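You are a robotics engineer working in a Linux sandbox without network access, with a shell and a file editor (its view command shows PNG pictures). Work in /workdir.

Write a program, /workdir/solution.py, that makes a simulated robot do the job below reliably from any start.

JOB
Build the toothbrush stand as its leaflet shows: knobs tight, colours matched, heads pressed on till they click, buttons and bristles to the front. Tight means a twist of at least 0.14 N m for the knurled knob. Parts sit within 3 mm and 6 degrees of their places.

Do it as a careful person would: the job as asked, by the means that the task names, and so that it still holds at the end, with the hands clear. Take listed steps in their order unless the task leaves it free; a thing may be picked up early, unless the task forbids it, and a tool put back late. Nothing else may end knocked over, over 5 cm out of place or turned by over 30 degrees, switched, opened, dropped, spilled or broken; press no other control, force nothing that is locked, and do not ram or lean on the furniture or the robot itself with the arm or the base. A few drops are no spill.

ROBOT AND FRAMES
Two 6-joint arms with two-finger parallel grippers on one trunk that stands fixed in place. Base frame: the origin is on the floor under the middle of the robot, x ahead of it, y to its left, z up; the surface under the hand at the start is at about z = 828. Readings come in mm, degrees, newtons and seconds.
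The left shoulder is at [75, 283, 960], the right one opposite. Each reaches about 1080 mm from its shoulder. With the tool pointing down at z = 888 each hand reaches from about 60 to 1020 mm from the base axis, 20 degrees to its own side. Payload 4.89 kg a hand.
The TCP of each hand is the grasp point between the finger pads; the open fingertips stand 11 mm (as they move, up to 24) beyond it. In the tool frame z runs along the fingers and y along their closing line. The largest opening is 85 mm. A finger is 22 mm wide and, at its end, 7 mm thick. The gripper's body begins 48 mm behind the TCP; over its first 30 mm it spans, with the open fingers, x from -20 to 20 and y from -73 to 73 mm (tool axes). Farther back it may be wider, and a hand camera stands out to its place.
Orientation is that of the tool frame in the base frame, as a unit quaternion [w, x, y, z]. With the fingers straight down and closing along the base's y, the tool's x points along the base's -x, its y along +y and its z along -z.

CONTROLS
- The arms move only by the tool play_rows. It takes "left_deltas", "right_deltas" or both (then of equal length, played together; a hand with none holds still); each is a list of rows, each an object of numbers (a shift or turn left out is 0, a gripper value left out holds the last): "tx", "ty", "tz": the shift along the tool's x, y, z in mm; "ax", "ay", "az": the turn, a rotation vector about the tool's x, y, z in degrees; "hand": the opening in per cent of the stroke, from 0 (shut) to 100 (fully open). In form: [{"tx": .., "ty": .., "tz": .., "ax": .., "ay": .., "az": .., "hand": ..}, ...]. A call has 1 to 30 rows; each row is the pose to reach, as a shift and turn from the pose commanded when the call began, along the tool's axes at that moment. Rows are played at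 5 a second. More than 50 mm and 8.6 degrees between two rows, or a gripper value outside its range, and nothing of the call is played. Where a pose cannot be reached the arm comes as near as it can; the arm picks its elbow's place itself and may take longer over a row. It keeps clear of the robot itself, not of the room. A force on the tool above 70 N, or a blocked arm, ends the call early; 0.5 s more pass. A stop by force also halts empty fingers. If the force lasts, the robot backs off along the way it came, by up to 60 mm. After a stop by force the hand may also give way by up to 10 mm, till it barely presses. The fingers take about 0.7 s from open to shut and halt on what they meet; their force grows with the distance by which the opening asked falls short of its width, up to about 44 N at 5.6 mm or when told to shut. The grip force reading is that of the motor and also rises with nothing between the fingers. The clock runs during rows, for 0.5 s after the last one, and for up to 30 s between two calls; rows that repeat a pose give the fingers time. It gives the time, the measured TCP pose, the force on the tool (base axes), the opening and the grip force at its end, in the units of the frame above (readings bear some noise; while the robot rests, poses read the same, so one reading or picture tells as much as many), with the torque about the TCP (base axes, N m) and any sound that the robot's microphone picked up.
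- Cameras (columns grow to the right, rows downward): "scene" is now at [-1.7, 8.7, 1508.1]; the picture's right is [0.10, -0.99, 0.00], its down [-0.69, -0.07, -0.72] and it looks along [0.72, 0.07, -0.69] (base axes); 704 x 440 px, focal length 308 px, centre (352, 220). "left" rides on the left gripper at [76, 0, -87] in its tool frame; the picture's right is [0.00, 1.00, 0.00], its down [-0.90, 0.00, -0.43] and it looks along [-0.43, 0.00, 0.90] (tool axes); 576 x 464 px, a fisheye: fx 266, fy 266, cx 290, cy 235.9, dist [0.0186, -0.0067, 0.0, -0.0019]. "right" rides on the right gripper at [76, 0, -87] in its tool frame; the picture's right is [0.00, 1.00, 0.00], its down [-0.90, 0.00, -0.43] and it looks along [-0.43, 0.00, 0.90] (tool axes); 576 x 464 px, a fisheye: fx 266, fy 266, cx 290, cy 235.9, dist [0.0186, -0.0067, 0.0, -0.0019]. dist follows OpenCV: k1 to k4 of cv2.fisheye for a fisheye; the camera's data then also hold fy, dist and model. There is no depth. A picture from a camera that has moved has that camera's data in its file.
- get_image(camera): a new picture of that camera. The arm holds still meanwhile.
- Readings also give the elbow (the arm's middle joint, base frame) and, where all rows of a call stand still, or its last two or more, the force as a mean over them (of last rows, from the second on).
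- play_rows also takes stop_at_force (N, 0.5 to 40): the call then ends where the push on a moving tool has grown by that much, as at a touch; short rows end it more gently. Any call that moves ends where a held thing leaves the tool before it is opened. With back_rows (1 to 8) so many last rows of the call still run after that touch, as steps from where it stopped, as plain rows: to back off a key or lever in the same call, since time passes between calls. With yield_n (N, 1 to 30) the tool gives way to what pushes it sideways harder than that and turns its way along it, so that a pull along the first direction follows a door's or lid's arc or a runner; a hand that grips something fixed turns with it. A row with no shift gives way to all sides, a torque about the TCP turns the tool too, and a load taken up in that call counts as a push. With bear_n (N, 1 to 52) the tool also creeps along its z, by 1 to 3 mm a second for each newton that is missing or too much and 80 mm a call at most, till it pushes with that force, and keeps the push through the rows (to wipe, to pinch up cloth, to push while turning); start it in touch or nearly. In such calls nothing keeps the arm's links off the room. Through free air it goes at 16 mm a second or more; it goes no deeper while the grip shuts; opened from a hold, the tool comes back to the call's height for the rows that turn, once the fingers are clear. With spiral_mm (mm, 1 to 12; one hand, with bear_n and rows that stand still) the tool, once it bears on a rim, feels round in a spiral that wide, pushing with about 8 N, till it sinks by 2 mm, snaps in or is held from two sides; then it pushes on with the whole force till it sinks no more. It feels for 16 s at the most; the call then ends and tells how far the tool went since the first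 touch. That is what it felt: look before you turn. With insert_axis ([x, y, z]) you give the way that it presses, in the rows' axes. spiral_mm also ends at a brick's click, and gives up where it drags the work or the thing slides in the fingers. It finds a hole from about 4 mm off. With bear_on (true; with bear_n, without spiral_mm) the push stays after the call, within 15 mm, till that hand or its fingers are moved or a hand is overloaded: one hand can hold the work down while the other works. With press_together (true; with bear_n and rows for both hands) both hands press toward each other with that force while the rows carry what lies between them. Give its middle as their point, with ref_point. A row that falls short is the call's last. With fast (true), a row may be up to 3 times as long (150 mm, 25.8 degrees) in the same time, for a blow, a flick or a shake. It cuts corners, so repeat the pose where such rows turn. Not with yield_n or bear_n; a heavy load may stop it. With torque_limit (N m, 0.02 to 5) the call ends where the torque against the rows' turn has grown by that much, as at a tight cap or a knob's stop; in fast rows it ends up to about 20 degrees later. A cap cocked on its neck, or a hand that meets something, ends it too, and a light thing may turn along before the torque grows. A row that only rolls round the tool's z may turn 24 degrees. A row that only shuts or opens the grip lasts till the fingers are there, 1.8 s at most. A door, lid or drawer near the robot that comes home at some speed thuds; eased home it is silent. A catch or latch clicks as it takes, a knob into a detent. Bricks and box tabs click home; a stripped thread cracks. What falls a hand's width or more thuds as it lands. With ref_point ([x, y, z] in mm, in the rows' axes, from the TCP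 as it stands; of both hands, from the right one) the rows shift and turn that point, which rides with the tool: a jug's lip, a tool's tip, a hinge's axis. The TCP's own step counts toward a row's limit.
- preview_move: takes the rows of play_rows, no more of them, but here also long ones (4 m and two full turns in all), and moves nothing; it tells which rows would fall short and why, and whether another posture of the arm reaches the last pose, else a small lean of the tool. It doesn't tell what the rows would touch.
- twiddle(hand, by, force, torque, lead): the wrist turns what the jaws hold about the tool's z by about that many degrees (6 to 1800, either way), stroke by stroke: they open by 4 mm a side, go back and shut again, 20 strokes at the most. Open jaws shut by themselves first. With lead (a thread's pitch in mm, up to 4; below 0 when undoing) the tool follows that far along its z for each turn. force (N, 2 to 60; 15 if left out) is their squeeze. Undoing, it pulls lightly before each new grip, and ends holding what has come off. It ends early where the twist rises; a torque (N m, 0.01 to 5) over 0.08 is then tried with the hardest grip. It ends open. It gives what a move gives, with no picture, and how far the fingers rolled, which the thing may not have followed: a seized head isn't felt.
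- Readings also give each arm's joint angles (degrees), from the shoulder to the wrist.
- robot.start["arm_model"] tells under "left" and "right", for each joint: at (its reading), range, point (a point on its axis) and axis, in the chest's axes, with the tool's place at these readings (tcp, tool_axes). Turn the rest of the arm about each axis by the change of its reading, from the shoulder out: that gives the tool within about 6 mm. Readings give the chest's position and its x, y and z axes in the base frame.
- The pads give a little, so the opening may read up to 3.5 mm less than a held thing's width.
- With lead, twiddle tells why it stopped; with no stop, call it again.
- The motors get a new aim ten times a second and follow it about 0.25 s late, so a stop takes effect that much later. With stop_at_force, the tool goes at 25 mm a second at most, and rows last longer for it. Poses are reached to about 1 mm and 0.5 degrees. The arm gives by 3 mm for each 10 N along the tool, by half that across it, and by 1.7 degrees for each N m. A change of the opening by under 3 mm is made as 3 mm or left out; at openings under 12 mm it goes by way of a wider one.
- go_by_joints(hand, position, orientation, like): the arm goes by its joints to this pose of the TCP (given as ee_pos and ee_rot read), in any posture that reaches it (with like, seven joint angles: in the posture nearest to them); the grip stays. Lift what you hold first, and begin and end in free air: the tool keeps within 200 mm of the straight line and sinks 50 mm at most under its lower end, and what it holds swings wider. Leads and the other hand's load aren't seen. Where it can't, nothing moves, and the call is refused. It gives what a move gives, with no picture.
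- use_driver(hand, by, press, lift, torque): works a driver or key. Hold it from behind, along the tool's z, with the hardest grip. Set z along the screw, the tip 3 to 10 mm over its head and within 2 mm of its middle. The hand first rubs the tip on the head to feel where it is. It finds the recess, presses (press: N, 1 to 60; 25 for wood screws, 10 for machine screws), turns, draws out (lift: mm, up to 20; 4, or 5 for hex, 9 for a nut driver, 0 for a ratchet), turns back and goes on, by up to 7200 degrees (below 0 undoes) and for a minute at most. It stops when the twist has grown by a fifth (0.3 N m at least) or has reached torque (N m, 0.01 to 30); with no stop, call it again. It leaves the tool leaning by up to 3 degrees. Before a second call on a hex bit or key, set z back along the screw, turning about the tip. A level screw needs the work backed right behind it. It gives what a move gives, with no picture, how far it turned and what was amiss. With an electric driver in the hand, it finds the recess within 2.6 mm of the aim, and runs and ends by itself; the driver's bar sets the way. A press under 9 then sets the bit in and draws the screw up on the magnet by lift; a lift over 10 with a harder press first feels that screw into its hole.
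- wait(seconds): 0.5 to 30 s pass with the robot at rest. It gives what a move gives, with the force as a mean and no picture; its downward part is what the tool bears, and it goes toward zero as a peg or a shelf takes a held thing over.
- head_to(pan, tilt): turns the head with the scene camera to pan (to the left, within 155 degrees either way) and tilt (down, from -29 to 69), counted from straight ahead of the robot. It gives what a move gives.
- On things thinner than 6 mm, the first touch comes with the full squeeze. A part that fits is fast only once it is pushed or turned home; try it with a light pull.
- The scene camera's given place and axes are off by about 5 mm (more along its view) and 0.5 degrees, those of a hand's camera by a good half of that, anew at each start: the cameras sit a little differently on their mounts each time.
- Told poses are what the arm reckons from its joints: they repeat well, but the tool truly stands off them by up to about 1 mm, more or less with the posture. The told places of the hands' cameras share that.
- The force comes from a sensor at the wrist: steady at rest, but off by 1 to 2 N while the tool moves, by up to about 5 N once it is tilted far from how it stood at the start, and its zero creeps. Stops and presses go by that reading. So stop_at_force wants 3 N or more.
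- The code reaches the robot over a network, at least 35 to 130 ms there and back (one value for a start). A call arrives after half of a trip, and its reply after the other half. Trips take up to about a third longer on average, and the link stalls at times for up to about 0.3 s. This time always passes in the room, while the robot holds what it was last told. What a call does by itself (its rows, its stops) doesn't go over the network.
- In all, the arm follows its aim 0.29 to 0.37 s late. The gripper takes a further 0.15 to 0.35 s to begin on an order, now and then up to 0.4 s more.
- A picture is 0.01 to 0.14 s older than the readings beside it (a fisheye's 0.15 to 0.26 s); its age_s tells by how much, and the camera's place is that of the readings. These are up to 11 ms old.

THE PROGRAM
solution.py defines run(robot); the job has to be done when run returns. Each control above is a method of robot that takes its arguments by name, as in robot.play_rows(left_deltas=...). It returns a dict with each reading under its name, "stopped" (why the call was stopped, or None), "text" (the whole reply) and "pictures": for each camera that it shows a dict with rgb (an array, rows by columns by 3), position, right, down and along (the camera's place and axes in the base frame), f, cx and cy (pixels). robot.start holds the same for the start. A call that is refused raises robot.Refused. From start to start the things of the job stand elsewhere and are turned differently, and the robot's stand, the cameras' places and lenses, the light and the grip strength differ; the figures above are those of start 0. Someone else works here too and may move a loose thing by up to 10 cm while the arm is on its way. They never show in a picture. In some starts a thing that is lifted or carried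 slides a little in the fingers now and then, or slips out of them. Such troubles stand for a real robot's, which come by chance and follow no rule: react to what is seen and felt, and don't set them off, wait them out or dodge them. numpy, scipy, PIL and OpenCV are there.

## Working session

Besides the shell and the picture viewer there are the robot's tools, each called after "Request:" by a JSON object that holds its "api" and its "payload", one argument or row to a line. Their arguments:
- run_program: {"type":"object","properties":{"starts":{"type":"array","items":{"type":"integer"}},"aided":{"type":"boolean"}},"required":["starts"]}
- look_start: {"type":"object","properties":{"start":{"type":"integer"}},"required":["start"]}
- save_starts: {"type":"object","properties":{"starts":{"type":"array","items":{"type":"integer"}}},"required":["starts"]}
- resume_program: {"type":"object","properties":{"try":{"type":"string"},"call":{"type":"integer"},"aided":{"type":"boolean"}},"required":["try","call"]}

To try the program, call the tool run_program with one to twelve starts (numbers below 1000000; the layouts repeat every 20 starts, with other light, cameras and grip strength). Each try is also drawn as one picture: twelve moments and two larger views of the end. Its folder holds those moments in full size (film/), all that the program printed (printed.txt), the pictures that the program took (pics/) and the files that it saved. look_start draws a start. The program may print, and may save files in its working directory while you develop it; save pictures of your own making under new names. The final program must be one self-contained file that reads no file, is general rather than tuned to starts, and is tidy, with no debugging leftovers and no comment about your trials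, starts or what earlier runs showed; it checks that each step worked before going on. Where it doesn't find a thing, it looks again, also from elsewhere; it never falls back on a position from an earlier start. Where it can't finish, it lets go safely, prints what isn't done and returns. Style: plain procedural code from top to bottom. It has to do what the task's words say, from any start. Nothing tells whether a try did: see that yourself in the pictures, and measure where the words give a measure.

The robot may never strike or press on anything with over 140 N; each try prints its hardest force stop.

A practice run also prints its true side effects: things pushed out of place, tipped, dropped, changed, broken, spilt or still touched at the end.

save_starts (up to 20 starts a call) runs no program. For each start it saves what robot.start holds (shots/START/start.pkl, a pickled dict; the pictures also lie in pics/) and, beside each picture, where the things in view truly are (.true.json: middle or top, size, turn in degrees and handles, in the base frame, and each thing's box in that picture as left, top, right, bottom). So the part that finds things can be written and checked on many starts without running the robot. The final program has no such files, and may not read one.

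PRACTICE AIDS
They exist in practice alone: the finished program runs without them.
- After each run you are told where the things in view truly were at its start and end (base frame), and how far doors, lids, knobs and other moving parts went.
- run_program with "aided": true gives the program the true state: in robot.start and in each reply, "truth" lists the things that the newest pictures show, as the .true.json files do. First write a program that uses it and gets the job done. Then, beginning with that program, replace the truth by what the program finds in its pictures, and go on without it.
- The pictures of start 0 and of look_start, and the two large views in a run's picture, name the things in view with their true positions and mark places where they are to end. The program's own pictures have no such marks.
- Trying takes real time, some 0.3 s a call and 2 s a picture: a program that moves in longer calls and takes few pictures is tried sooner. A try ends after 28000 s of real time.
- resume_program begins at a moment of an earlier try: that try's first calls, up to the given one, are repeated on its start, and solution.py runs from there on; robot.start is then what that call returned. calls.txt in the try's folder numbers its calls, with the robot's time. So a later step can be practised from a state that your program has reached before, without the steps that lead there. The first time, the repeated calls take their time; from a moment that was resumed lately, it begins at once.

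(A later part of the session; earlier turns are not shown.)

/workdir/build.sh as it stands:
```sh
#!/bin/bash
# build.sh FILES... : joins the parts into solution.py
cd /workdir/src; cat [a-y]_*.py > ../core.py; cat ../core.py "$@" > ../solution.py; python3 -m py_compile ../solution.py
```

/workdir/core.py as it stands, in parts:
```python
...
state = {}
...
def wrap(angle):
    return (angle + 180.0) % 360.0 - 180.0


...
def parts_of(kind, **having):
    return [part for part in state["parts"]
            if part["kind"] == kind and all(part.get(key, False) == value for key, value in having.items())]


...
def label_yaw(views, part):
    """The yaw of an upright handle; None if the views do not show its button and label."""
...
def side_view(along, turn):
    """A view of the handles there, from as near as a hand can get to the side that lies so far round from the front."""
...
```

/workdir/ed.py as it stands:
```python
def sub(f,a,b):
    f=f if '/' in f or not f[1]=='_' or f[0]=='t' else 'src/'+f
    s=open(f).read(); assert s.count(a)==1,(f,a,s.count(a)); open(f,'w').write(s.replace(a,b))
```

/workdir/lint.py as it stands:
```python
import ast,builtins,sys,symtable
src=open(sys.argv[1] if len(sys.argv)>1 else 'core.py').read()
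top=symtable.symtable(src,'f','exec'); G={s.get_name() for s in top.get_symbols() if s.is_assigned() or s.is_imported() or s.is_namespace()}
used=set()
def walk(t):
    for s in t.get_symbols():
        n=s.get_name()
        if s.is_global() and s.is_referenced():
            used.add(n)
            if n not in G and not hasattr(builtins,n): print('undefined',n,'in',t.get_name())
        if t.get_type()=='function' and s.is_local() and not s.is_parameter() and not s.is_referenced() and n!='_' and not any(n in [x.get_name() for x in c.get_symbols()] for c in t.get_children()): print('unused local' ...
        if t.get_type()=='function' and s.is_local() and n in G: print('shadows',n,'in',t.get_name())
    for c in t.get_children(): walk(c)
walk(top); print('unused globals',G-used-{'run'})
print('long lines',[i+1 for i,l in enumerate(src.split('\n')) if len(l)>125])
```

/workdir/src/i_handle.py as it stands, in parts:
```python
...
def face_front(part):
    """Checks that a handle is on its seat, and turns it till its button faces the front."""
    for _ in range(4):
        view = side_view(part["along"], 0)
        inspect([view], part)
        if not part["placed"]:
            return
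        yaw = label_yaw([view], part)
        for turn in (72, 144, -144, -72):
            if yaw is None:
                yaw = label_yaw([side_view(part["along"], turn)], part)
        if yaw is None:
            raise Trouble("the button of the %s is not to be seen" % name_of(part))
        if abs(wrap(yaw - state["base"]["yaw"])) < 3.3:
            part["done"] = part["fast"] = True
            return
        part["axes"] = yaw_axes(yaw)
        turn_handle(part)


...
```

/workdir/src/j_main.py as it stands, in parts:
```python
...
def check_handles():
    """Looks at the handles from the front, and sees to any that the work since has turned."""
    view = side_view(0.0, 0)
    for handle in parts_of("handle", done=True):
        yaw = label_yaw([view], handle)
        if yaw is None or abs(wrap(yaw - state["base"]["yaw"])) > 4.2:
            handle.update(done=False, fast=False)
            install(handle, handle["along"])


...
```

View /workdir/v/a.png

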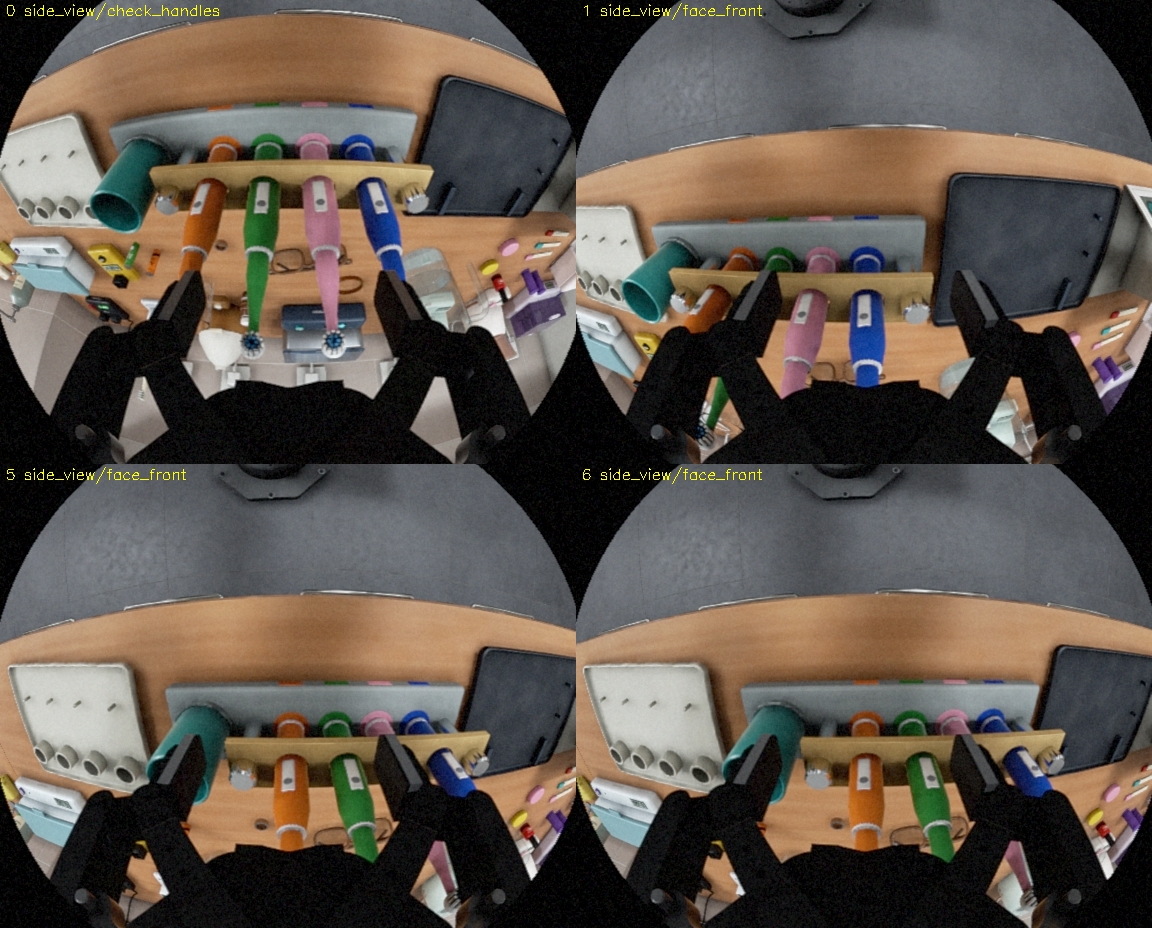

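```bash
cd /workdir; cat > /tmp/e.py <<'E'
from ed import sub
sub('i_handle.py','''        if abs(wrap(yaw - state["base"]["yaw"])) < 3.3:
''','''        if abs(wrap(yaw - state["base"]["yaw"])) < (4.8 if parts_of("head", colour=part["colour"], placed=True) else 3.3):
''')
E
python3 /tmp/e.py; ./build.sh dev.txt; python3 lint.py | grep -v "unused local\|shadows" | head; (time python3 t_mock.py 3 0.0) 2>&1 | tail -8; grep -c BUG out.txt; rm -f out.txt; cat t_mock.py | head -80
```

```text
unused globals set()
long lines []
Mishap: the fingers missed the blue head
The stand is built.

real	0m32.978s
user	0m31.873s
sys	0m0.563s
0
"""Kinematic mock: exercises the control flow of solution.py (perception stubbed) to catch Python errors."""
import sys,os,numpy as np,copy,importlib.util
from scipy.spatial.transform import Rotation as R
from devlib import start
import t_plan, core
s=int(sys.argv[1]); P=float(sys.argv[2]); rng=np.random.default_rng(s)
t_plan.world(s); W=copy.deepcopy({k:core.state[k] for k in('base','parts','trays','holders','edge')}); st=start(s)
spec=importlib.util.spec_from_file_location('sol','solution.py'); S=importlib.util.module_from_spec(spec)
os.makedirs('/tmp/mock',exist_ok=True); spec.loader.exec_module(S); S.OUT=open('/tmp/mock/out.txt','w'); os.chdir('/tmp/mock')
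class Robot:
    class Refused(Exception): pass
    def __init__(s):
        s.start=st; s.r=dict(st); s.yaw={'left':0.,'right':0.}
    def out(s,stopped=None,text=''): s.r.update(stopped=stopped,text=text,time=s.r['time']+1); return dict(s.r)
    def play_rows(s,**k):
        h='left' if 'left_deltas' in k else 'right'; rows=k[h+'_deltas']; assert 1<=len(rows)<=30
        p,A=S.measured(h); prev=np.zeros(6); stopped=None
        for row in rows:
            v=np.array([row.get(c,0) for c in('tx','ty','tz','ax','ay','az')]); d=v-prev
            assert np.linalg.norm(d[:3])<=50.01,d
            dr=np.degrees((R.from_rotvec(prev[3:],degrees=True).inv()*R.from_rotvec(v[3:],degrees=True)).magnitude())
            assert dr<=8.61 or (dr<=24.01 and not np.any(v[:5])),(dr,v); prev=v
            B=A@R.from_rotvec(v[3:],degrees=True).as_matrix(); s.yaw[h]+=S.wrap(np.degrees(np.arctan2(-B[0,1],B[1,1]))-s.yaw[h])
            if 'hand' in row:
                assert 0<=row['hand']<=100; o=row['hand']*.85; part=S.state['parts'][S.state.get('DEVPART') or 0]
                s.r[h+'_opening']=S.GRASP[part['kind']][2]-.4 if o<20.5 and (o==0 or part['kind']=='knob') else o
        x,y,z,w=R.from_matrix(B).as_quat(); s.r[h+'_ee_pos']=p+A@v[:3]; s.r[h+'_ee_rot']=[w,x,y,z]
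        s.r[h+'_joint angles']=[0]*6+[s.yaw[h]*(1 if h=='left' else -1)]
        if len(S.carried(h)) and len(rows)>6 and 'stop_at_force' not in k and rng.random()<P: s.r[h+'_opening']=0; stopped='held thing left'
        return s.out(stopped,'heard: snap' if rng.random()<.3 else '')
    def twiddle(s,**k): return s.out(None,'rose to the torque asked for')
    def wait(s,**k): return s.out()
    def get_image(s,camera): return dict(s.r,pictures=st['pictures'])
def survey():
    S.state.update(edge=W['edge'],base=W['base'],trays=W['trays'],holders=W['holders']); S.use('left'); pool=list(W['parts'])
    for p in S.state['parts']:
        q=[q for q in pool if q['kind']==p['kind'] and q.get('colour')==p.get('colour')][0]; pool=[x for x in pool if x is not q]; p.update(q); p['axes']=R.from_rotvec(np.random.normal(0,.002,3)).as_matrix()@p['axes']; p['at']=p['at']+np.random.normal(0,.3,3)
S.survey=survey
real=S.fit_outline
def fo(views,outline,at,axes,*a):
    real(views[:1],outline,at,axes,*a); ok=rng.random()>P; S.LAST[0]=at
    return at,axes,.8*ok,80*ok
S.fit_outline=fo
ru,rl=S.find_upright,S.find_lying
def fu(views,part,near,spread,*a):
    ru(views[:1],dict(part),near,min(spread,25),*a)
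    if part.get('lost'):
        if 'at' not in part:
            if part.get('fallen') and part['kind']!='plate' and not part.get('was') : return False
            part.update(at=np.r_[part['last seen'][:2] if part['kind']!='plate' else (640,0),828.],axes=S.yaw_axes(-70)); part['was']=False
        return S.upright(part)
    return rng.random()>P
def fl(views,part,near,spread):
    rl(views[:1],dict(part,axes=np.eye(3)),near,25)
    if 'at' not in part: part.update(at=np.array([640,30,828+S.SIZE[part['kind']][0]]),axes=S.lying_axes(rng.uniform(0,360)),was=True)
    return True
S.find_upright,S.find_lying=fu,fl
rly=S.label_yaw
def ly(v,p):
    rly(v,p); return None if rng.random()<P else S.state['base']['yaw']+(rng.random()<.3)*rng.uniform(-40,40)
S.label_yaw=ly
S.run(Robot())
```

```bash
cd /workdir; cat > /tmp/e.py <<'E'
from ed import sub
sub('j_main.py','''    view = side_view(0.0, 0)
    for handle in parts_of("handle", done=True):
        yaw = label_yaw([view], handle)
''','''    try:
        views = [side_view(0.0, 0)]
    except Trouble:  # then each is looked at by itself
        views = []
    for handle in parts_of("handle", done=True):
        yaw = label_yaw(views, handle)
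''')
E
python3 /tmp/e.py; ./build.sh dev.txt; python3 lint.py | grep -v "unused local\|shadows" | head; for s in 5 17 6 18; do (python3 t_mock.py $s 0.03 2>&1 | tail -1) & done; wait; grep -c BUG /tmp/mock/out.txt; rm -f out.txt; cp -r src old/src17
```

```text
unused globals set()
long lines []
The stand is built.
The stand is built.
The stand is built.
The stand is built.
0
```

Request:
{"api": "run_program", "payload": {
  "starts": [232,233,234,235,236,237,238,239,240,241,242,243],
  "aided": true
}}

```text
start 232: the program ran to its end; ended at 754 s after 335 calls; force stops 0; side effects: none; picture: runs/043_start232/film.png
truly, at the start (base frame, mm): toothbrush stand base middle [643.0, 29.0, 876.0], turned -84.0 degrees; spacer tube middle [599.0, 323.0, 859.0], turned 39.0 degrees; spacer tube middle [625.0, 284.0, 859.0], turned 123.0 degrees; bamboo rack plate middle [685.0, 343.0, 850.0], turned -94.0 degrees; rinsing beaker middle [555.0, 261.0, 874.0], turned 151.0 degrees; blue brush handle middle [671.0, -329.0, 907.0], turned -90.0 degrees; pink brush handle middle [671.0, -205.0, 907.0], turned -90.0 degrees; green brush handle middle [670.0, -391.0, 907.0], turned -90.0 degrees; orange brush handle middle [671.0, -267.0, 907.0], turned -90.0 degrees; knurled knob middle [568.0, 382.0, 841.0], turned -94.0 degrees; knurled knob middle [623.0, 378.0, 841.0], turned -94.0 degrees; blue brush head middle [574.0, -267.0, 866.0], turned -90.0 degrees; pink brush head middle [573.0, -391.0, 866.0], turned -90.0 degrees; green brush head middle [574.0, -205.0, 866.0], turned -90.0 degrees; orange brush head middle [574.0, -329.0, 866.0], turned -90.0 degrees; stand parts tray middle [620.0, 348.0, 837.0], turned -94.0 degrees
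truly, at the end (base frame, mm): toothbrush stand base middle [643.0, 30.0, 876.0], turned -84.0 degrees; spacer tube middle [650.0, -39.0, 877.0], turned 39.0 degrees; spacer tube middle [629.0, 171.0, 877.0], turned 121.0 degrees; bamboo rack plate middle [639.0, 66.0, 909.0], turned -84.0 degrees; rinsing beaker middle [656.0, -92.0, 892.0], turned -163.0 degrees; blue brush handle middle [633.0, 133.0, 925.0], turned -84.0 degrees; pink brush handle middle [637.0, 88.0, 925.0], turned -84.0 degrees; green brush handle middle [642.0, 44.0, 925.0], turned -84.0 degrees; orange brush handle middle [647.0, -1.0, 925.0], turned -84.0 degrees; knurled knob middle [650.0, -40.0, 922.0], turned -104.0 degrees; knurled knob middle [628.0, 171.0, 922.0], turned -95.0 degrees; blue brush head middle [631.0, 133.0, 1014.0], turned -84.0 degrees; pink brush head middle [635.0, 88.0, 1014.0], turned -84.0 degrees; green brush head middle [640.0, 44.0, 1015.0], turned -84.0 degrees; orange brush head middle [645.0, -1.0, 1014.0], turned -84.0 degrees; stand parts tray middle [620.0, 348.0, 837.0], turned -94.0 degrees
The stand is built.

start 233: the program ran to its end; ended at 976 s after 467 calls; force stops 0; side effects: none; picture: runs/043_start233/film.png
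truly, at the start (base frame, mm): toothbrush stand base middle [738.0, 121.0, 876.0], turned -86.0 degrees; spacer tube middle [647.0, 439.0, 859.0], turned 85.0 degrees; spacer tube middle [632.0, 546.0, 860.0], turned 157.0 degrees; bamboo rack plate middle [795.0, 460.0, 850.0], turned -90.0 degrees; rinsing beaker middle [690.0, 365.0, 874.0], turned -132.0 degrees; blue brush handle middle [748.0, -241.0, 907.0], turned -94.0 degrees; pink brush handle middle [756.0, -117.0, 907.0], turned -94.0 degrees; green brush handle middle [745.0, -303.0, 907.0], turned -94.0 degrees; orange brush handle middle [752.0, -179.0, 907.0], turned -94.0 degrees; knurled knob middle [675.0, 490.0, 841.0], turned -90.0 degrees; knurled knob middle [730.0, 490.0, 841.0], turned -90.0 degrees; blue brush head middle [656.0, -173.0, 866.0], turned -94.0 degrees; pink brush head middle [648.0, -297.0, 866.0], turned -94.0 degrees; green brush head middle [659.0, -111.0, 866.0], turned -94.0 degrees; orange brush head middle [652.0, -235.0, 866.0], turned -94.0 degrees; stand parts tray middle [730.0, 460.0, 837.0], turned -90.0 degrees
truly, at the end (base frame, mm): toothbrush stand base middle [738.0, 122.0, 876.0], turned -86.0 degrees; spacer tube middle [727.0, 263.0, 877.0], turned 78.0 degrees; spacer tube middle [743.0, 51.0, 877.0], turned 159.0 degrees; bamboo rack plate middle [735.0, 158.0, 909.0], turned -86.0 degrees; rinsing beaker middle [746.0, -1.0, 892.0], turned -86.0 degrees; blue brush handle middle [729.0, 225.0, 925.0], turned -84.0 degrees; pink brush handle middle [733.0, 181.0, 925.0], turned -86.0 degrees; green brush handle middle [737.0, 135.0, 925.0], turned -85.0 degrees; orange brush handle middle [740.0, 90.0, 925.0], turned -89.0 degrees; knurled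 knob middle [743.0, 52.0, 922.0], turned -89.0 degrees; knurled knob middle [727.0, 263.0, 922.0], turned -90.0 degrees; blue brush head middle [727.0, 224.0, 1014.0], turned -86.0 degrees; pink brush head middle [731.0, 180.0, 1014.0], turned -86.0 degrees; green brush head middle [735.0, 135.0, 1014.0], turned -86.0 degrees; orange brush head middle [738.0, 90.0, 1014.0], turned -86.0 degrees
The stand is built.

start 234: the program ran to its end; ended at 753 s after 351 calls; force stops 0; side effects: none; picture: runs/043_start234/film.png
truly, at the start (base frame, mm): toothbrush stand base middle [667.0, 31.0, 876.0], turned -101.0 degrees; spacer tube middle [588.0, 278.0, 859.0], turned -157.0 degrees; spacer tube middle [621.0, 439.0, 859.0], turned -12.0 degrees; bamboo rack plate middle [743.0, 356.0, 850.0], turned -92.0 degrees; rinsing beaker middle [646.0, 294.0, 874.0], turned -92.0 degrees; blue brush handle middle [714.0, -321.0, 907.0], turned -90.0 degrees; pink brush handle middle [714.0, -197.0, 907.0], turned -90.0 degrees; green brush handle middle [714.0, -383.0, 907.0], turned -90.0 degrees; orange brush handle middle [714.0, -259.0, 907.0], turned -90.0 degrees; knurled knob middle [606.0, 390.0, 841.0], turned -96.0 degrees; knurled knob middle [679.0, 388.0, 841.0], turned -92.0 degrees; blue brush head middle [617.0, -259.0, 866.0], turned -90.0 degrees; pink brush head middle [617.0, -383.0, 866.0], turned -90.0 degrees; green brush head middle [617.0, -197.0, 866.0], turned -90.0 degrees; orange brush head middle [617.0, -321.0, 866.0], turned -90.0 degrees; stand parts tray middle [678.0, 358.0, 837.0], turned -92.0 degrees
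truly, at the end (base frame, mm): toothbrush stand base middle [667.0, 31.0, 876.0], turned -101.0 degrees; spacer tube middle [653.0, -37.0, 877.0], turned -165.0 degrees; spacer tube middle [694.0, 170.0, 877.0], turned 1.0 degrees; bamboo rack plate middle [674.0, 66.0, 909.0], turned -102.0 degrees; rinsing beaker middle [643.0, -90.0, 892.0], turned -63.0 degrees; blue brush handle middle [687.0, 132.0, 925.0], turned -102.0 degrees; pink brush handle middle [679.0, 88.0, 925.0], turned -101.0 degrees; green brush handle middle [670.0, 43.0, 925.0], turned -101.0 degrees; orange brush handle middle [661.0, -1.0, 925.0], turned -102.0 degrees; knurled knob middle [653.0, -38.0, 922.0], turned -98.0 degrees; knurled knob middle [694.0, 170.0, 922.0], turned -92.0 degrees; blue brush head middle [685.0, 132.0, 1014.0], turned -102.0 degrees; pink brush head middle [677.0, 89.0, 1015.0], turned -102.0 degrees; green brush head middle [668.0, 44.0, 1014.0], turned -102.0 degrees; orange brush head middle [659.0, -1.0, 1014.0], turned -101.0 degrees; stand parts tray middle [678.0, 358.0, 837.0], turned -92.0 degrees
The stand is built.

start 235: the program ran to its end; ended at 760 s after 347 calls; force stops 0; side effects: none; picture: runs/043_start235/film.png
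truly, at the start (base frame, mm): toothbrush stand base middle [679.0, 28.0, 876.0], turned -87.0 degrees; spacer tube middle [569.0, 345.0, 859.0], turned 95.0 degrees; spacer tube middle [586.0, 459.0, 859.0], turned 166.0 degrees; bamboo rack plate middle [717.0, 344.0, 850.0], turned -94.0 degrees; rinsing beaker middle [646.0, 277.0, 874.0], turned -94.0 degrees; blue brush handle middle [714.0, -321.0, 907.0], turned -90.0 degrees; pink brush handle middle [714.0, -197.0, 907.0], turned -90.0 degrees; green brush handle middle [714.0, -383.0, 907.0], turned -90.0 degrees; orange brush handle middle [714.0, -259.0, 907.0], turned -90.0 degrees; knurled knob middle [599.0, 383.0, 841.0], turned -94.0 degrees; knurled knob middle [654.0, 379.0, 841.0], turned -94.0 degrees; blue brush head middle [617.0, -259.0, 866.0], turned -90.0 degrees; pink brush head middle [617.0, -383.0, 866.0], turned -90.0 degrees; green brush head middle [617.0, -197.0, 866.0], turned -90.0 degrees; orange brush head middle [617.0, -321.0, 866.0], turned -90.0 degrees; stand parts tray middle [652.0, 349.0, 837.0], turned -94.0 degrees
truly, at the end (base frame, mm): toothbrush stand base middle [680.0, 28.0, 876.0], turned -87.0 degrees; spacer tube middle [684.0, -42.0, 877.0], turned 92.0 degrees; spacer tube middle [672.0, 170.0, 877.0], turned 166.0 degrees; bamboo rack plate middle [678.0, 64.0, 909.0], turned -87.0 degrees; rinsing beaker middle [686.0, -93.0, 892.0], turned -50.0 degrees; blue brush handle middle [674.0, 132.0, 925.0], turned -87.0 degrees; pink brush handle middle [677.0, 87.0, 925.0], turned -87.0 degrees; green brush handle middle [680.0, 42.0, 925.0], turned -87.0 degrees; orange brush handle middle [682.0, -3.0, 925.0], turned -87.0 degrees; knurled knob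 middle [683.0, -42.0, 922.0], turned -102.0 degrees; knurled knob middle [672.0, 170.0, 922.0], turned -92.0 degrees; blue brush head middle [672.0, 132.0, 1014.0], turned -87.0 degrees; pink brush head middle [675.0, 87.0, 1014.0], turned -87.0 degrees; green brush head middle [678.0, 41.0, 1014.0], turned -87.0 degrees; orange brush head middle [680.0, -3.0, 1014.0], turned -87.0 degrees; stand parts tray middle [652.0, 349.0, 837.0], turned -94.0 degrees
The stand is built.

start 236: the program ran to its end; ended at 773 s after 349 calls; force stops 0; side effects: none; picture: runs/043_start236/film.png
truly, at the start (base frame, mm): toothbrush stand base middle [741.0, 22.0, 876.0], turned -87.0 degrees; spacer tube middle [691.0, 348.0, 859.0], turned -90.0 degrees; spacer tube middle [658.0, 464.0, 859.0], turned 14.0 degrees; bamboo rack plate middle [744.0, 352.0, 850.0], turned -92.0 degrees; rinsing beaker middle [647.0, 291.0, 874.0], turned -92.0 degrees; blue brush handle middle [714.0, -321.0, 907.0], turned -90.0 degrees; pink brush handle middle [714.0, -197.0, 907.0], turned -90.0 degrees; green brush handle middle [714.0, -383.0, 907.0], turned -90.0 degrees; orange brush handle middle [714.0, -259.0, 907.0], turned -90.0 degrees; knurled knob middle [625.0, 386.0, 841.0], turned -92.0 degrees; knurled knob middle [680.0, 385.0, 841.0], turned -92.0 degrees; blue brush head middle [617.0, -259.0, 866.0], turned -90.0 degrees; pink brush head middle [617.0, -383.0, 866.0], turned -90.0 degrees; green brush head middle [617.0, -197.0, 866.0], turned -90.0 degrees; orange brush head middle [617.0, -321.0, 866.0], turned -90.0 degrees; stand parts tray middle [679.0, 355.0, 837.0], turned -92.0 degrees
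truly, at the end (base frame, mm): toothbrush stand base middle [741.0, 23.0, 876.0], turned -87.0 degrees; spacer tube middle [745.0, -47.0, 877.0], turned -91.0 degrees; spacer tube middle [734.0, 164.0, 877.0], turned 13.0 degrees; bamboo rack plate middle [739.0, 59.0, 909.0], turned -87.0 degrees; rinsing beaker middle [747.0, -100.0, 892.0], turned -47.0 degrees; blue brush handle middle [736.0, 126.0, 925.0], turned -87.0 degrees; pink brush handle middle [738.0, 82.0, 925.0], turned -87.0 degrees; green brush handle middle [740.0, 36.0, 925.0], turned -87.0 degrees; orange brush handle middle [742.0, -8.0, 925.0], turned -88.0 degrees; knurled knob middle [744.0, -47.0, 922.0], turned -97.0 degrees; knurled knob middle [733.0, 164.0, 922.0], turned -92.0 degrees; blue brush head middle [734.0, 126.0, 1014.0], turned -87.0 degrees; pink brush head middle [736.0, 82.0, 1014.0], turned -87.0 degrees; green brush head middle [738.0, 36.0, 1014.0], turned -87.0 degrees; orange brush head middle [740.0, -8.0, 1014.0], turned -87.0 degrees; toothbrush tray middle [664.0, -290.0, 841.0], turned -90.0 degrees
The stand is built.

start 237: the program ran to its end; ended at 884 s after 423 calls; force stops 0; side effects: none; picture: runs/043_start237/film.png
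truly, at the start (base frame, mm): toothbrush stand base middle [656.0, 17.0, 876.0], turned 128.0 degrees; spacer tube middle [626.0, 454.0, 859.0], turned -99.0 degrees; spacer tube middle [669.0, 351.0, 859.0], turned 86.0 degrees; bamboo rack plate middle [731.0, 346.0, 850.0], turned -99.0 degrees; rinsing beaker middle [594.0, 311.0, 874.0], turned -132.0 degrees; blue brush handle middle [721.0, -332.0, 907.0], turned -84.0 degrees; pink brush handle middle [709.0, -209.0, 907.0], turned -84.0 degrees; green brush handle middle [727.0, -394.0, 907.0], turned -84.0 degrees; orange brush handle middle [715.0, -271.0, 907.0], turned -84.0 degrees; knurled knob middle [600.0, 412.0, 841.0], turned -157.0 degrees; knurled knob middle [674.0, 404.0, 841.0], turned 110.0 degrees; blue brush head middle [618.0, -280.0, 866.0], turned -84.0 degrees; pink brush head middle [631.0, -404.0, 866.0], turned -84.0 degrees; green brush head middle [612.0, -219.0, 866.0], turned -84.0 degrees; orange brush head middle [624.0, -342.0, 866.0], turned -84.0 degrees; stand parts tray middle [666.0, 356.0, 837.0], turned -99.0 degrees
truly, at the end (base frame, mm): toothbrush stand base middle [653.0, 17.0, 876.0], turned 128.0 degrees; spacer tube middle [741.0, -94.0, 877.0], turned -97.0 degrees; spacer tube middle [610.0, 72.0, 877.0], turned 89.0 degrees; bamboo rack plate middle [675.0, -12.0, 909.0], turned -52.0 degrees; rinsing beaker middle [577.0, 113.0, 892.0], turned -132.0 degrees; blue brush handle middle [717.0, -65.0, 925.0], turned 128.0 degrees; pink brush handle middle [689.0, -29.0, 925.0], turned 126.0 degrees; green brush handle middle [661.0, 6.0, 925.0], turned 125.0 degrees; orange brush handle middle [633.0, 42.0, 925.0], turned 128.0 degrees; knurled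 knob middle [741.0, -94.0, 922.0], turned 141.0 degrees; knurled knob middle [610.0, 72.0, 922.0], turned 90.0 degrees; blue brush head middle [719.0, -64.0, 1014.0], turned 128.0 degrees; pink brush head middle [690.0, -27.0, 1014.0], turned 128.0 degrees; green brush head middle [663.0, 7.0, 1014.0], turned 128.0 degrees; orange brush head middle [635.0, 44.0, 1014.0], turned 128.0 degrees; stand parts tray middle [666.0, 356.0, 837.0], turned -99.0 degrees
Mishap: the knob does not go into its place
The stand is built.

start 238: the program ran to its end; ended at 927 s after 422 calls; force stops 0; side effects: none; picture: runs/043_start238/film.png
truly, at the start (base frame, mm): toothbrush stand base middle [729.0, -23.0, 876.0], turned 100.0 degrees; spacer tube middle [639.0, 404.0, 859.0], turned -44.0 degrees; spacer tube middle [681.0, 366.0, 859.0], turned 43.0 degrees; bamboo rack plate middle [730.0, 296.0, 850.0], turned -95.0 degrees; rinsing beaker middle [617.0, 245.0, 874.0], turned -50.0 degrees; blue brush handle middle [710.0, -376.0, 907.0], turned -93.0 degrees; pink brush handle middle [717.0, -252.0, 907.0], turned -93.0 degrees; green brush handle middle [706.0, -438.0, 907.0], turned -93.0 degrees; orange brush handle middle [713.0, -314.0, 907.0], turned -93.0 degrees; knurled knob middle [613.0, 336.0, 841.0], turned -95.0 degrees; knurled knob middle [668.0, 332.0, 841.0], turned -95.0 degrees; blue brush head middle [616.0, -308.0, 866.0], turned -93.0 degrees; pink brush head middle [609.0, -432.0, 866.0], turned -93.0 degrees; green brush head middle [620.0, -246.0, 866.0], turned -93.0 degrees; orange brush head middle [613.0, -370.0, 866.0], turned -93.0 degrees; toothbrush tray middle [662.0, -342.0, 841.0], turned -93.0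 degrees
truly, at the end (base frame, mm): toothbrush stand base middle [729.0, -21.0, 876.0], turned 100.0 degrees; spacer tube middle [754.0, -161.0, 877.0], turned -75.0 degrees; spacer tube middle [716.0, 48.0, 877.0], turned 44.0 degrees; bamboo rack plate middle [735.0, -56.0, 909.0], turned -80.0 degrees; rinsing beaker middle [707.0, 99.0, 892.0], turned -81.0 degrees; blue brush handle middle [748.0, -122.0, 925.0], turned 100.0 degrees; pink brush handle middle [739.0, -78.0, 925.0], turned 100.0 degrees; green brush handle middle [732.0, -34.0, 925.0], turned 100.0 degrees; orange brush handle middle [723.0, 10.0, 925.0], turned 100.0 degrees; knurled knob middle [754.0, -161.0, 922.0], turned -106.0 degrees; knurled knob middle [717.0, 48.0, 922.0], turned -100.0 degrees; blue brush head middle [749.0, -122.0, 1014.0], turned 100.0 degrees; pink brush head middle [741.0, -78.0, 1014.0], turned 100.0 degrees; green brush head middle [734.0, -34.0, 1014.0], turned 100.0 degrees; orange brush head middle [725.0, 11.0, 1014.0], turned 100.0 degrees; toothbrush tray middle [661.0, -342.0, 841.0], turned -93.0 degrees
The stand is built.

start 239: the program ran to its end; ended at 961 s after 423 calls; force stops 0; side effects: none; picture: runs/043_start239/film.png
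truly, at the start (base frame, mm): toothbrush stand base middle [756.0, 86.0, 876.0], turned -89.0 degrees; spacer tube middle [653.0, 287.0, 859.0], turned -26.0 degrees; spacer tube middle [646.0, 400.0, 859.0], turned 180.0 degrees; bamboo rack plate middle [784.0, 415.0, 850.0], turned -86.0 degrees; rinsing beaker middle [714.0, 376.0, 874.0], turned 91.0 degrees; blue brush handle middle [761.0, -280.0, 907.0], turned -93.0 degrees; pink brush handle middle [768.0, -156.0, 907.0], turned -93.0 degrees; green brush handle middle [758.0, -342.0, 907.0], turned -93.0 degrees; orange brush handle middle [765.0, -218.0, 907.0], turned -93.0 degrees; knurled knob middle [662.0, 436.0, 841.0], turned -86.0 degrees; knurled knob middle [717.0, 440.0, 841.0], turned -86.0 degrees; blue brush head middle [668.0, -213.0, 866.0], turned -93.0 degrees; pink brush head middle [661.0, -337.0, 866.0], turned -93.0 degrees; green brush head middle [671.0, -151.0, 866.0], turned -93.0 degrees; orange brush head middle [664.0, -275.0, 866.0], turned -93.0 degrees; stand parts tray middle [719.0, 410.0, 837.0], turned -86.0 degrees
truly, at the end (base frame, mm): toothbrush stand base middle [757.0, 86.0, 876.0], turned -89.0 degrees; spacer tube middle [754.0, 228.0, 877.0], turned -26.0 degrees; spacer tube middle [759.0, 16.0, 877.0], turned 180.0 degrees; bamboo rack plate middle [757.0, 121.0, 909.0], turned -89.0 degrees; rinsing beaker middle [760.0, -37.0, 892.0], turned 80.0 degrees; blue brush handle middle [755.0, 189.0, 925.0], turned -89.0 degrees; pink brush handle middle [756.0, 144.0, 925.0], turned -91.0 degrees; green brush handle middle [757.0, 99.0, 925.0], turned -91.0 degrees; orange brush handle middle [758.0, 54.0, 925.0], turned -89.0 degrees; knurled knob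 middle [758.0, 16.0, 922.0], turned -91.0 degrees; knurled knob middle [754.0, 228.0, 922.0], turned -133.0 degrees; blue brush head middle [753.0, 189.0, 1014.0], turned -89.0 degrees; pink brush head middle [754.0, 144.0, 1014.0], turned -89.0 degrees; green brush head middle [755.0, 99.0, 1014.0], turned -89.0 degrees; orange brush head middle [757.0, 54.0, 1014.0], turned -89.0 degrees
Mishap: the knob is not where it was
Mishap: the left hand was stopped: stopped in row 23 (left hand): the held thing left the tool; the commanded pose is now the measured one
The stand is built.

start 240: the program ran to its end; ended at 857 s after 394 calls; force stops 0; side effects: none; picture: runs/043_start240/film.png
truly, at the start (base frame, mm): toothbrush stand base middle [659.0, 78.0, 876.0], turned -86.0 degrees; spacer tube middle [650.0, 509.0, 859.0], turned -160.0 degrees; spacer tube middle [627.0, 396.0, 859.0], turned 177.0 degrees; bamboo rack plate middle [742.0, 390.0, 850.0], turned -94.0 degrees; rinsing beaker middle [632.0, 307.0, 874.0], turned 148.0 degrees; blue brush handle middle [699.0, -291.0, 907.0], turned -88.0 degrees; pink brush handle middle [694.0, -167.0, 907.0], turned -88.0 degrees; green brush handle middle [702.0, -353.0, 907.0], turned -88.0 degrees; orange brush handle middle [696.0, -229.0, 907.0], turned -88.0 degrees; knurled knob middle [625.0, 428.0, 841.0], turned -94.0 degrees; knurled knob middle [680.0, 424.0, 841.0], turned -94.0 degrees; blue brush head middle [599.0, -233.0, 866.0], turned -88.0 degrees; pink brush head middle [605.0, -357.0, 866.0], turned -88.0 degrees; green brush head middle [597.0, -172.0, 866.0], turned -88.0 degrees; orange brush head middle [602.0, -295.0, 866.0], turned -88.0 degrees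; stand parts tray middle [678.0, 395.0, 837.0], turned -94.0 degrees
truly, at the end (base frame, mm): toothbrush stand base middle [658.0, 79.0, 876.0], turned -86.0 degrees; spacer tube middle [650.0, 221.0, 877.0], turned -158.0 degrees; spacer tube middle [664.0, 9.0, 877.0], turned 177.0 degrees; bamboo rack plate middle [656.0, 116.0, 909.0], turned -86.0 degrees; rinsing beaker middle [667.0, -43.0, 892.0], turned -167.0 degrees; blue brush handle middle [652.0, 183.0, 925.0], turned -85.0 degrees; pink brush handle middle [655.0, 138.0, 925.0], turned -87.0 degrees; green brush handle middle [658.0, 94.0, 925.0], turned -86.0 degrees; orange brush handle middle [661.0, 49.0, 925.0], turned -87.0 degrees; knurled knob middle [663.0, 10.0, 922.0], turned -140.0 degrees; knurled knob middle [649.0, 221.0, 922.0], turned -93.0 degrees; blue brush head middle [650.0, 183.0, 1014.0], turned -87.0 degrees; pink brush head middle [653.0, 138.0, 1014.0], turned -87.0 degrees; green brush head middle [656.0, 94.0, 1014.0], turned -87.0 degrees; orange brush head middle [659.0, 49.0, 1014.0], turned -86.0 degrees; stand parts tray middle [678.0, 395.0, 837.0], turned -94.0 degrees
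Mishap: the knob is not where it was
The stand is built.

start 241: the program ran to its end; ended at 901 s after 408 calls; force stops 0; side effects: none; picture: runs/043_start241/film.png
truly, at the start (base frame, mm): toothbrush stand base middle [698.0, 24.0, 876.0], turned -98.0 degrees; spacer tube middle [699.0, 336.0, 859.0], turned -21.0 degrees; spacer tube middle [712.0, 416.0, 859.0], turned -11.0 degrees; bamboo rack plate middle [789.0, 356.0, 850.0], turned -87.0 degrees; rinsing beaker middle [684.0, 265.0, 874.0], turned 55.0 degrees; blue brush handle middle [755.0, -346.0, 907.0], turned -91.0 degrees; pink brush handle middle [756.0, -222.0, 907.0], turned -91.0 degrees; green brush handle middle [754.0, -408.0, 907.0], turned -91.0 degrees; orange brush handle middle [756.0, -284.0, 907.0], turned -91.0 degrees; knurled knob middle [674.0, 394.0, 841.0], turned 22.0 degrees; knurled knob middle [722.0, 382.0, 841.0], turned -87.0 degrees; blue brush head middle [659.0, -282.0, 866.0], turned -91.0 degrees; pink brush head middle [657.0, -406.0, 866.0], turned -91.0 degrees; green brush head middle [659.0, -220.0, 866.0], turned -91.0 degrees; orange brush head middle [658.0, -344.0, 866.0], turned -91.0 degrees; toothbrush tray middle [705.0, -314.0, 841.0], turned -91.0 degrees
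truly, at the end (base frame, mm): toothbrush stand base middle [700.0, 24.0, 876.0], turned -99.0 degrees; spacer tube middle [690.0, -45.0, 877.0], turned -36.0 degrees; spacer tube middle [721.0, 164.0, 877.0], turned 0.0 degrees; bamboo rack plate middle [706.0, 59.0, 909.0], turned -99.0 degrees; rinsing beaker middle [682.0, -98.0, 892.0], turned 131.0 degrees; blue brush handle middle [716.0, 125.0, 925.0], turned -99.0 degrees; pink brush handle middle [708.0, 81.0, 925.0], turned -98.0 degrees; green brush handle middle [702.0, 36.0, 925.0], turned -99.0 degrees; orange brush handle middle [696.0, -8.0, 925.0], turned -99.0 degrees; knurled knob middle [689.0, -46.0, 922.0], turned 20.0 degrees; knurled knob middle [721.0, 164.0, 922.0], turned -88.0 degrees; blue brush head middle [714.0, 126.0, 1014.0], turned -99.0 degrees; pink brush head middle [706.0, 81.0, 1014.0], turned -98.0 degrees; green brush head middle [700.0, 37.0, 1014.0], turned -99.0 degrees; orange brush head middle [694.0, -8.0, 1014.0], turned -99.0 degrees
Mishap: the left hand was stopped: stopped in row 6 (left hand): the held thing left the tool; the commanded pose is now the measured one
The stand is built.

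start 242: the program ran to its end; ended at 796 s after 358 calls; force stops 0; side effects: none; picture: runs/043_start242/film.png
truly, at the start (base frame, mm): toothbrush stand base middle [778.0, 24.0, 876.0], turned -88.0 degrees; spacer tube middle [696.0, 457.0, 859.0], turned -92.0 degrees; spacer tube middle [777.0, 463.0, 859.0], turned -164.0 degrees; bamboo rack plate middle [835.0, 358.0, 850.0], turned -88.0 degrees; rinsing beaker middle [713.0, 313.0, 874.0], turned -47.0 degrees; blue brush handle middle [810.0, -336.0, 907.0], turned -92.0 degrees; pink brush handle middle [814.0, -212.0, 907.0], turned -92.0 degrees; green brush handle middle [808.0, -398.0, 907.0], turned -92.0 degrees; orange brush handle middle [812.0, -274.0, 907.0], turned -92.0 degrees; knurled knob middle [714.0, 383.0, 841.0], turned -88.0 degrees; knurled knob middle [769.0, 386.0, 841.0], turned -88.0 degrees; blue brush head middle [715.0, -271.0, 866.0], turned -92.0 degrees; pink brush head middle [711.0, -395.0, 866.0], turned -92.0 degrees; green brush head middle [717.0, -209.0, 866.0], turned -92.0 degrees; orange brush head middle [713.0, -333.0, 866.0], turned -92.0 degrees; toothbrush tray middle [761.0, -304.0, 841.0], turned -92.0 degrees
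truly, at the end (base frame, mm): toothbrush stand base middle [778.0, 25.0, 876.0], turned -89.0 degrees; spacer tube middle [775.0, 166.0, 877.0], turned -47.0 degrees; spacer tube middle [779.0, -46.0, 877.0], turned 166.0 degrees; bamboo rack plate middle [777.0, 61.0, 909.0], turned -89.0 degrees; rinsing beaker middle [780.0, -96.0, 892.0], turned -77.0 degrees; blue brush handle middle [776.0, 128.0, 925.0], turned -86.0 degrees; pink brush handle middle [777.0, 84.0, 925.0], turned -89.0 degrees; green brush handle middle [777.0, 39.0, 925.0], turned -89.0 degrees; orange brush handle middle [779.0, -7.0, 925.0], turned -89.0 degrees; knurled knob middle [780.0, -45.0, 922.0], turned -117.0 degrees; knurled knob middle [775.0, 167.0, 922.0], turned -87.0 degrees; blue brush head middle [774.0, 128.0, 1014.0], turned -89.0 degrees; pink brush head middle [775.0, 84.0, 1014.0], turned -89.0 degrees; green brush head middle [775.0, 39.0, 1014.0], turned -89.0 degrees; orange brush head middle [777.0, -7.0, 1014.0], turned -89.0 degrees
The stand is built.

start 243: the program ran to its end; ended at 820 s after 379 calls; force stops 0; side effects: none; picture: runs/043_start243/film.png
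truly, at the start (base frame, mm): toothbrush stand base middle [663.0, 84.0, 876.0], turned -100.0 degrees; spacer tube middle [581.0, 507.0, 859.0], turned -170.0 degrees; spacer tube middle [527.0, 470.0, 859.0], turned 162.0 degrees; bamboo rack plate middle [682.0, 411.0, 850.0], turned -86.0 degrees; rinsing beaker middle [610.0, 336.0, 874.0], turned 62.0 degrees; blue brush handle middle [668.0, -275.0, 907.0], turned -94.0 degrees; pink brush handle middle [677.0, -152.0, 907.0], turned -94.0 degrees; green brush handle middle [664.0, -337.0, 907.0], turned -94.0 degrees; orange brush handle middle [672.0, -213.0, 907.0], turned -94.0 degrees; knurled knob middle [560.0, 432.0, 841.0], turned -86.0 degrees; knurled knob middle [615.0, 436.0, 841.0], turned -86.0 degrees; blue brush head middle [576.0, -207.0, 866.0], turned -94.0 degrees; pink brush head middle [567.0, -330.0, 866.0], turned -94.0 degrees; green brush head middle [580.0, -145.0, 866.0], turned -94.0 degrees; orange brush head middle [571.0, -268.0, 866.0], turned -94.0 degrees; stand parts tray middle [617.0, 406.0, 837.0], turned -86.0 degrees
truly, at the end (base frame, mm): toothbrush stand base middle [663.0, 82.0, 876.0], turned -100.0 degrees; spacer tube middle [689.0, 222.0, 877.0], turned -178.0 degrees; spacer tube middle [651.0, 13.0, 877.0], turned 178.0 degrees; bamboo rack plate middle [670.0, 117.0, 909.0], turned -100.0 degrees; rinsing beaker middle [642.0, -38.0, 892.0], turned 92.0 degrees; blue brush handle middle [682.0, 184.0, 925.0], turned -100.0 degrees; pink brush handle middle [674.0, 139.0, 925.0], turned -100.0 degrees; green brush handle middle [666.0, 95.0, 925.0], turned -100.0 degrees; orange brush handle middle [658.0, 51.0, 925.0], turned -99.0 degrees; knurled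 knob middle [651.0, 14.0, 922.0], turned -91.0 degrees; knurled knob middle [688.0, 222.0, 922.0], turned -91.0 degrees; blue brush head middle [680.0, 184.0, 1014.0], turned -100.0 degrees; pink brush head middle [672.0, 140.0, 1014.0], turned -100.0 degrees; green brush head middle [664.0, 96.0, 1014.0], turned -101.0 degrees; orange brush head middle [656.0, 51.0, 1014.0], turned -101.0 degrees; stand parts tray middle [617.0, 406.0, 837.0], turned -86.0 degrees
Mishap: the knob is not where it was
The stand is built.
```

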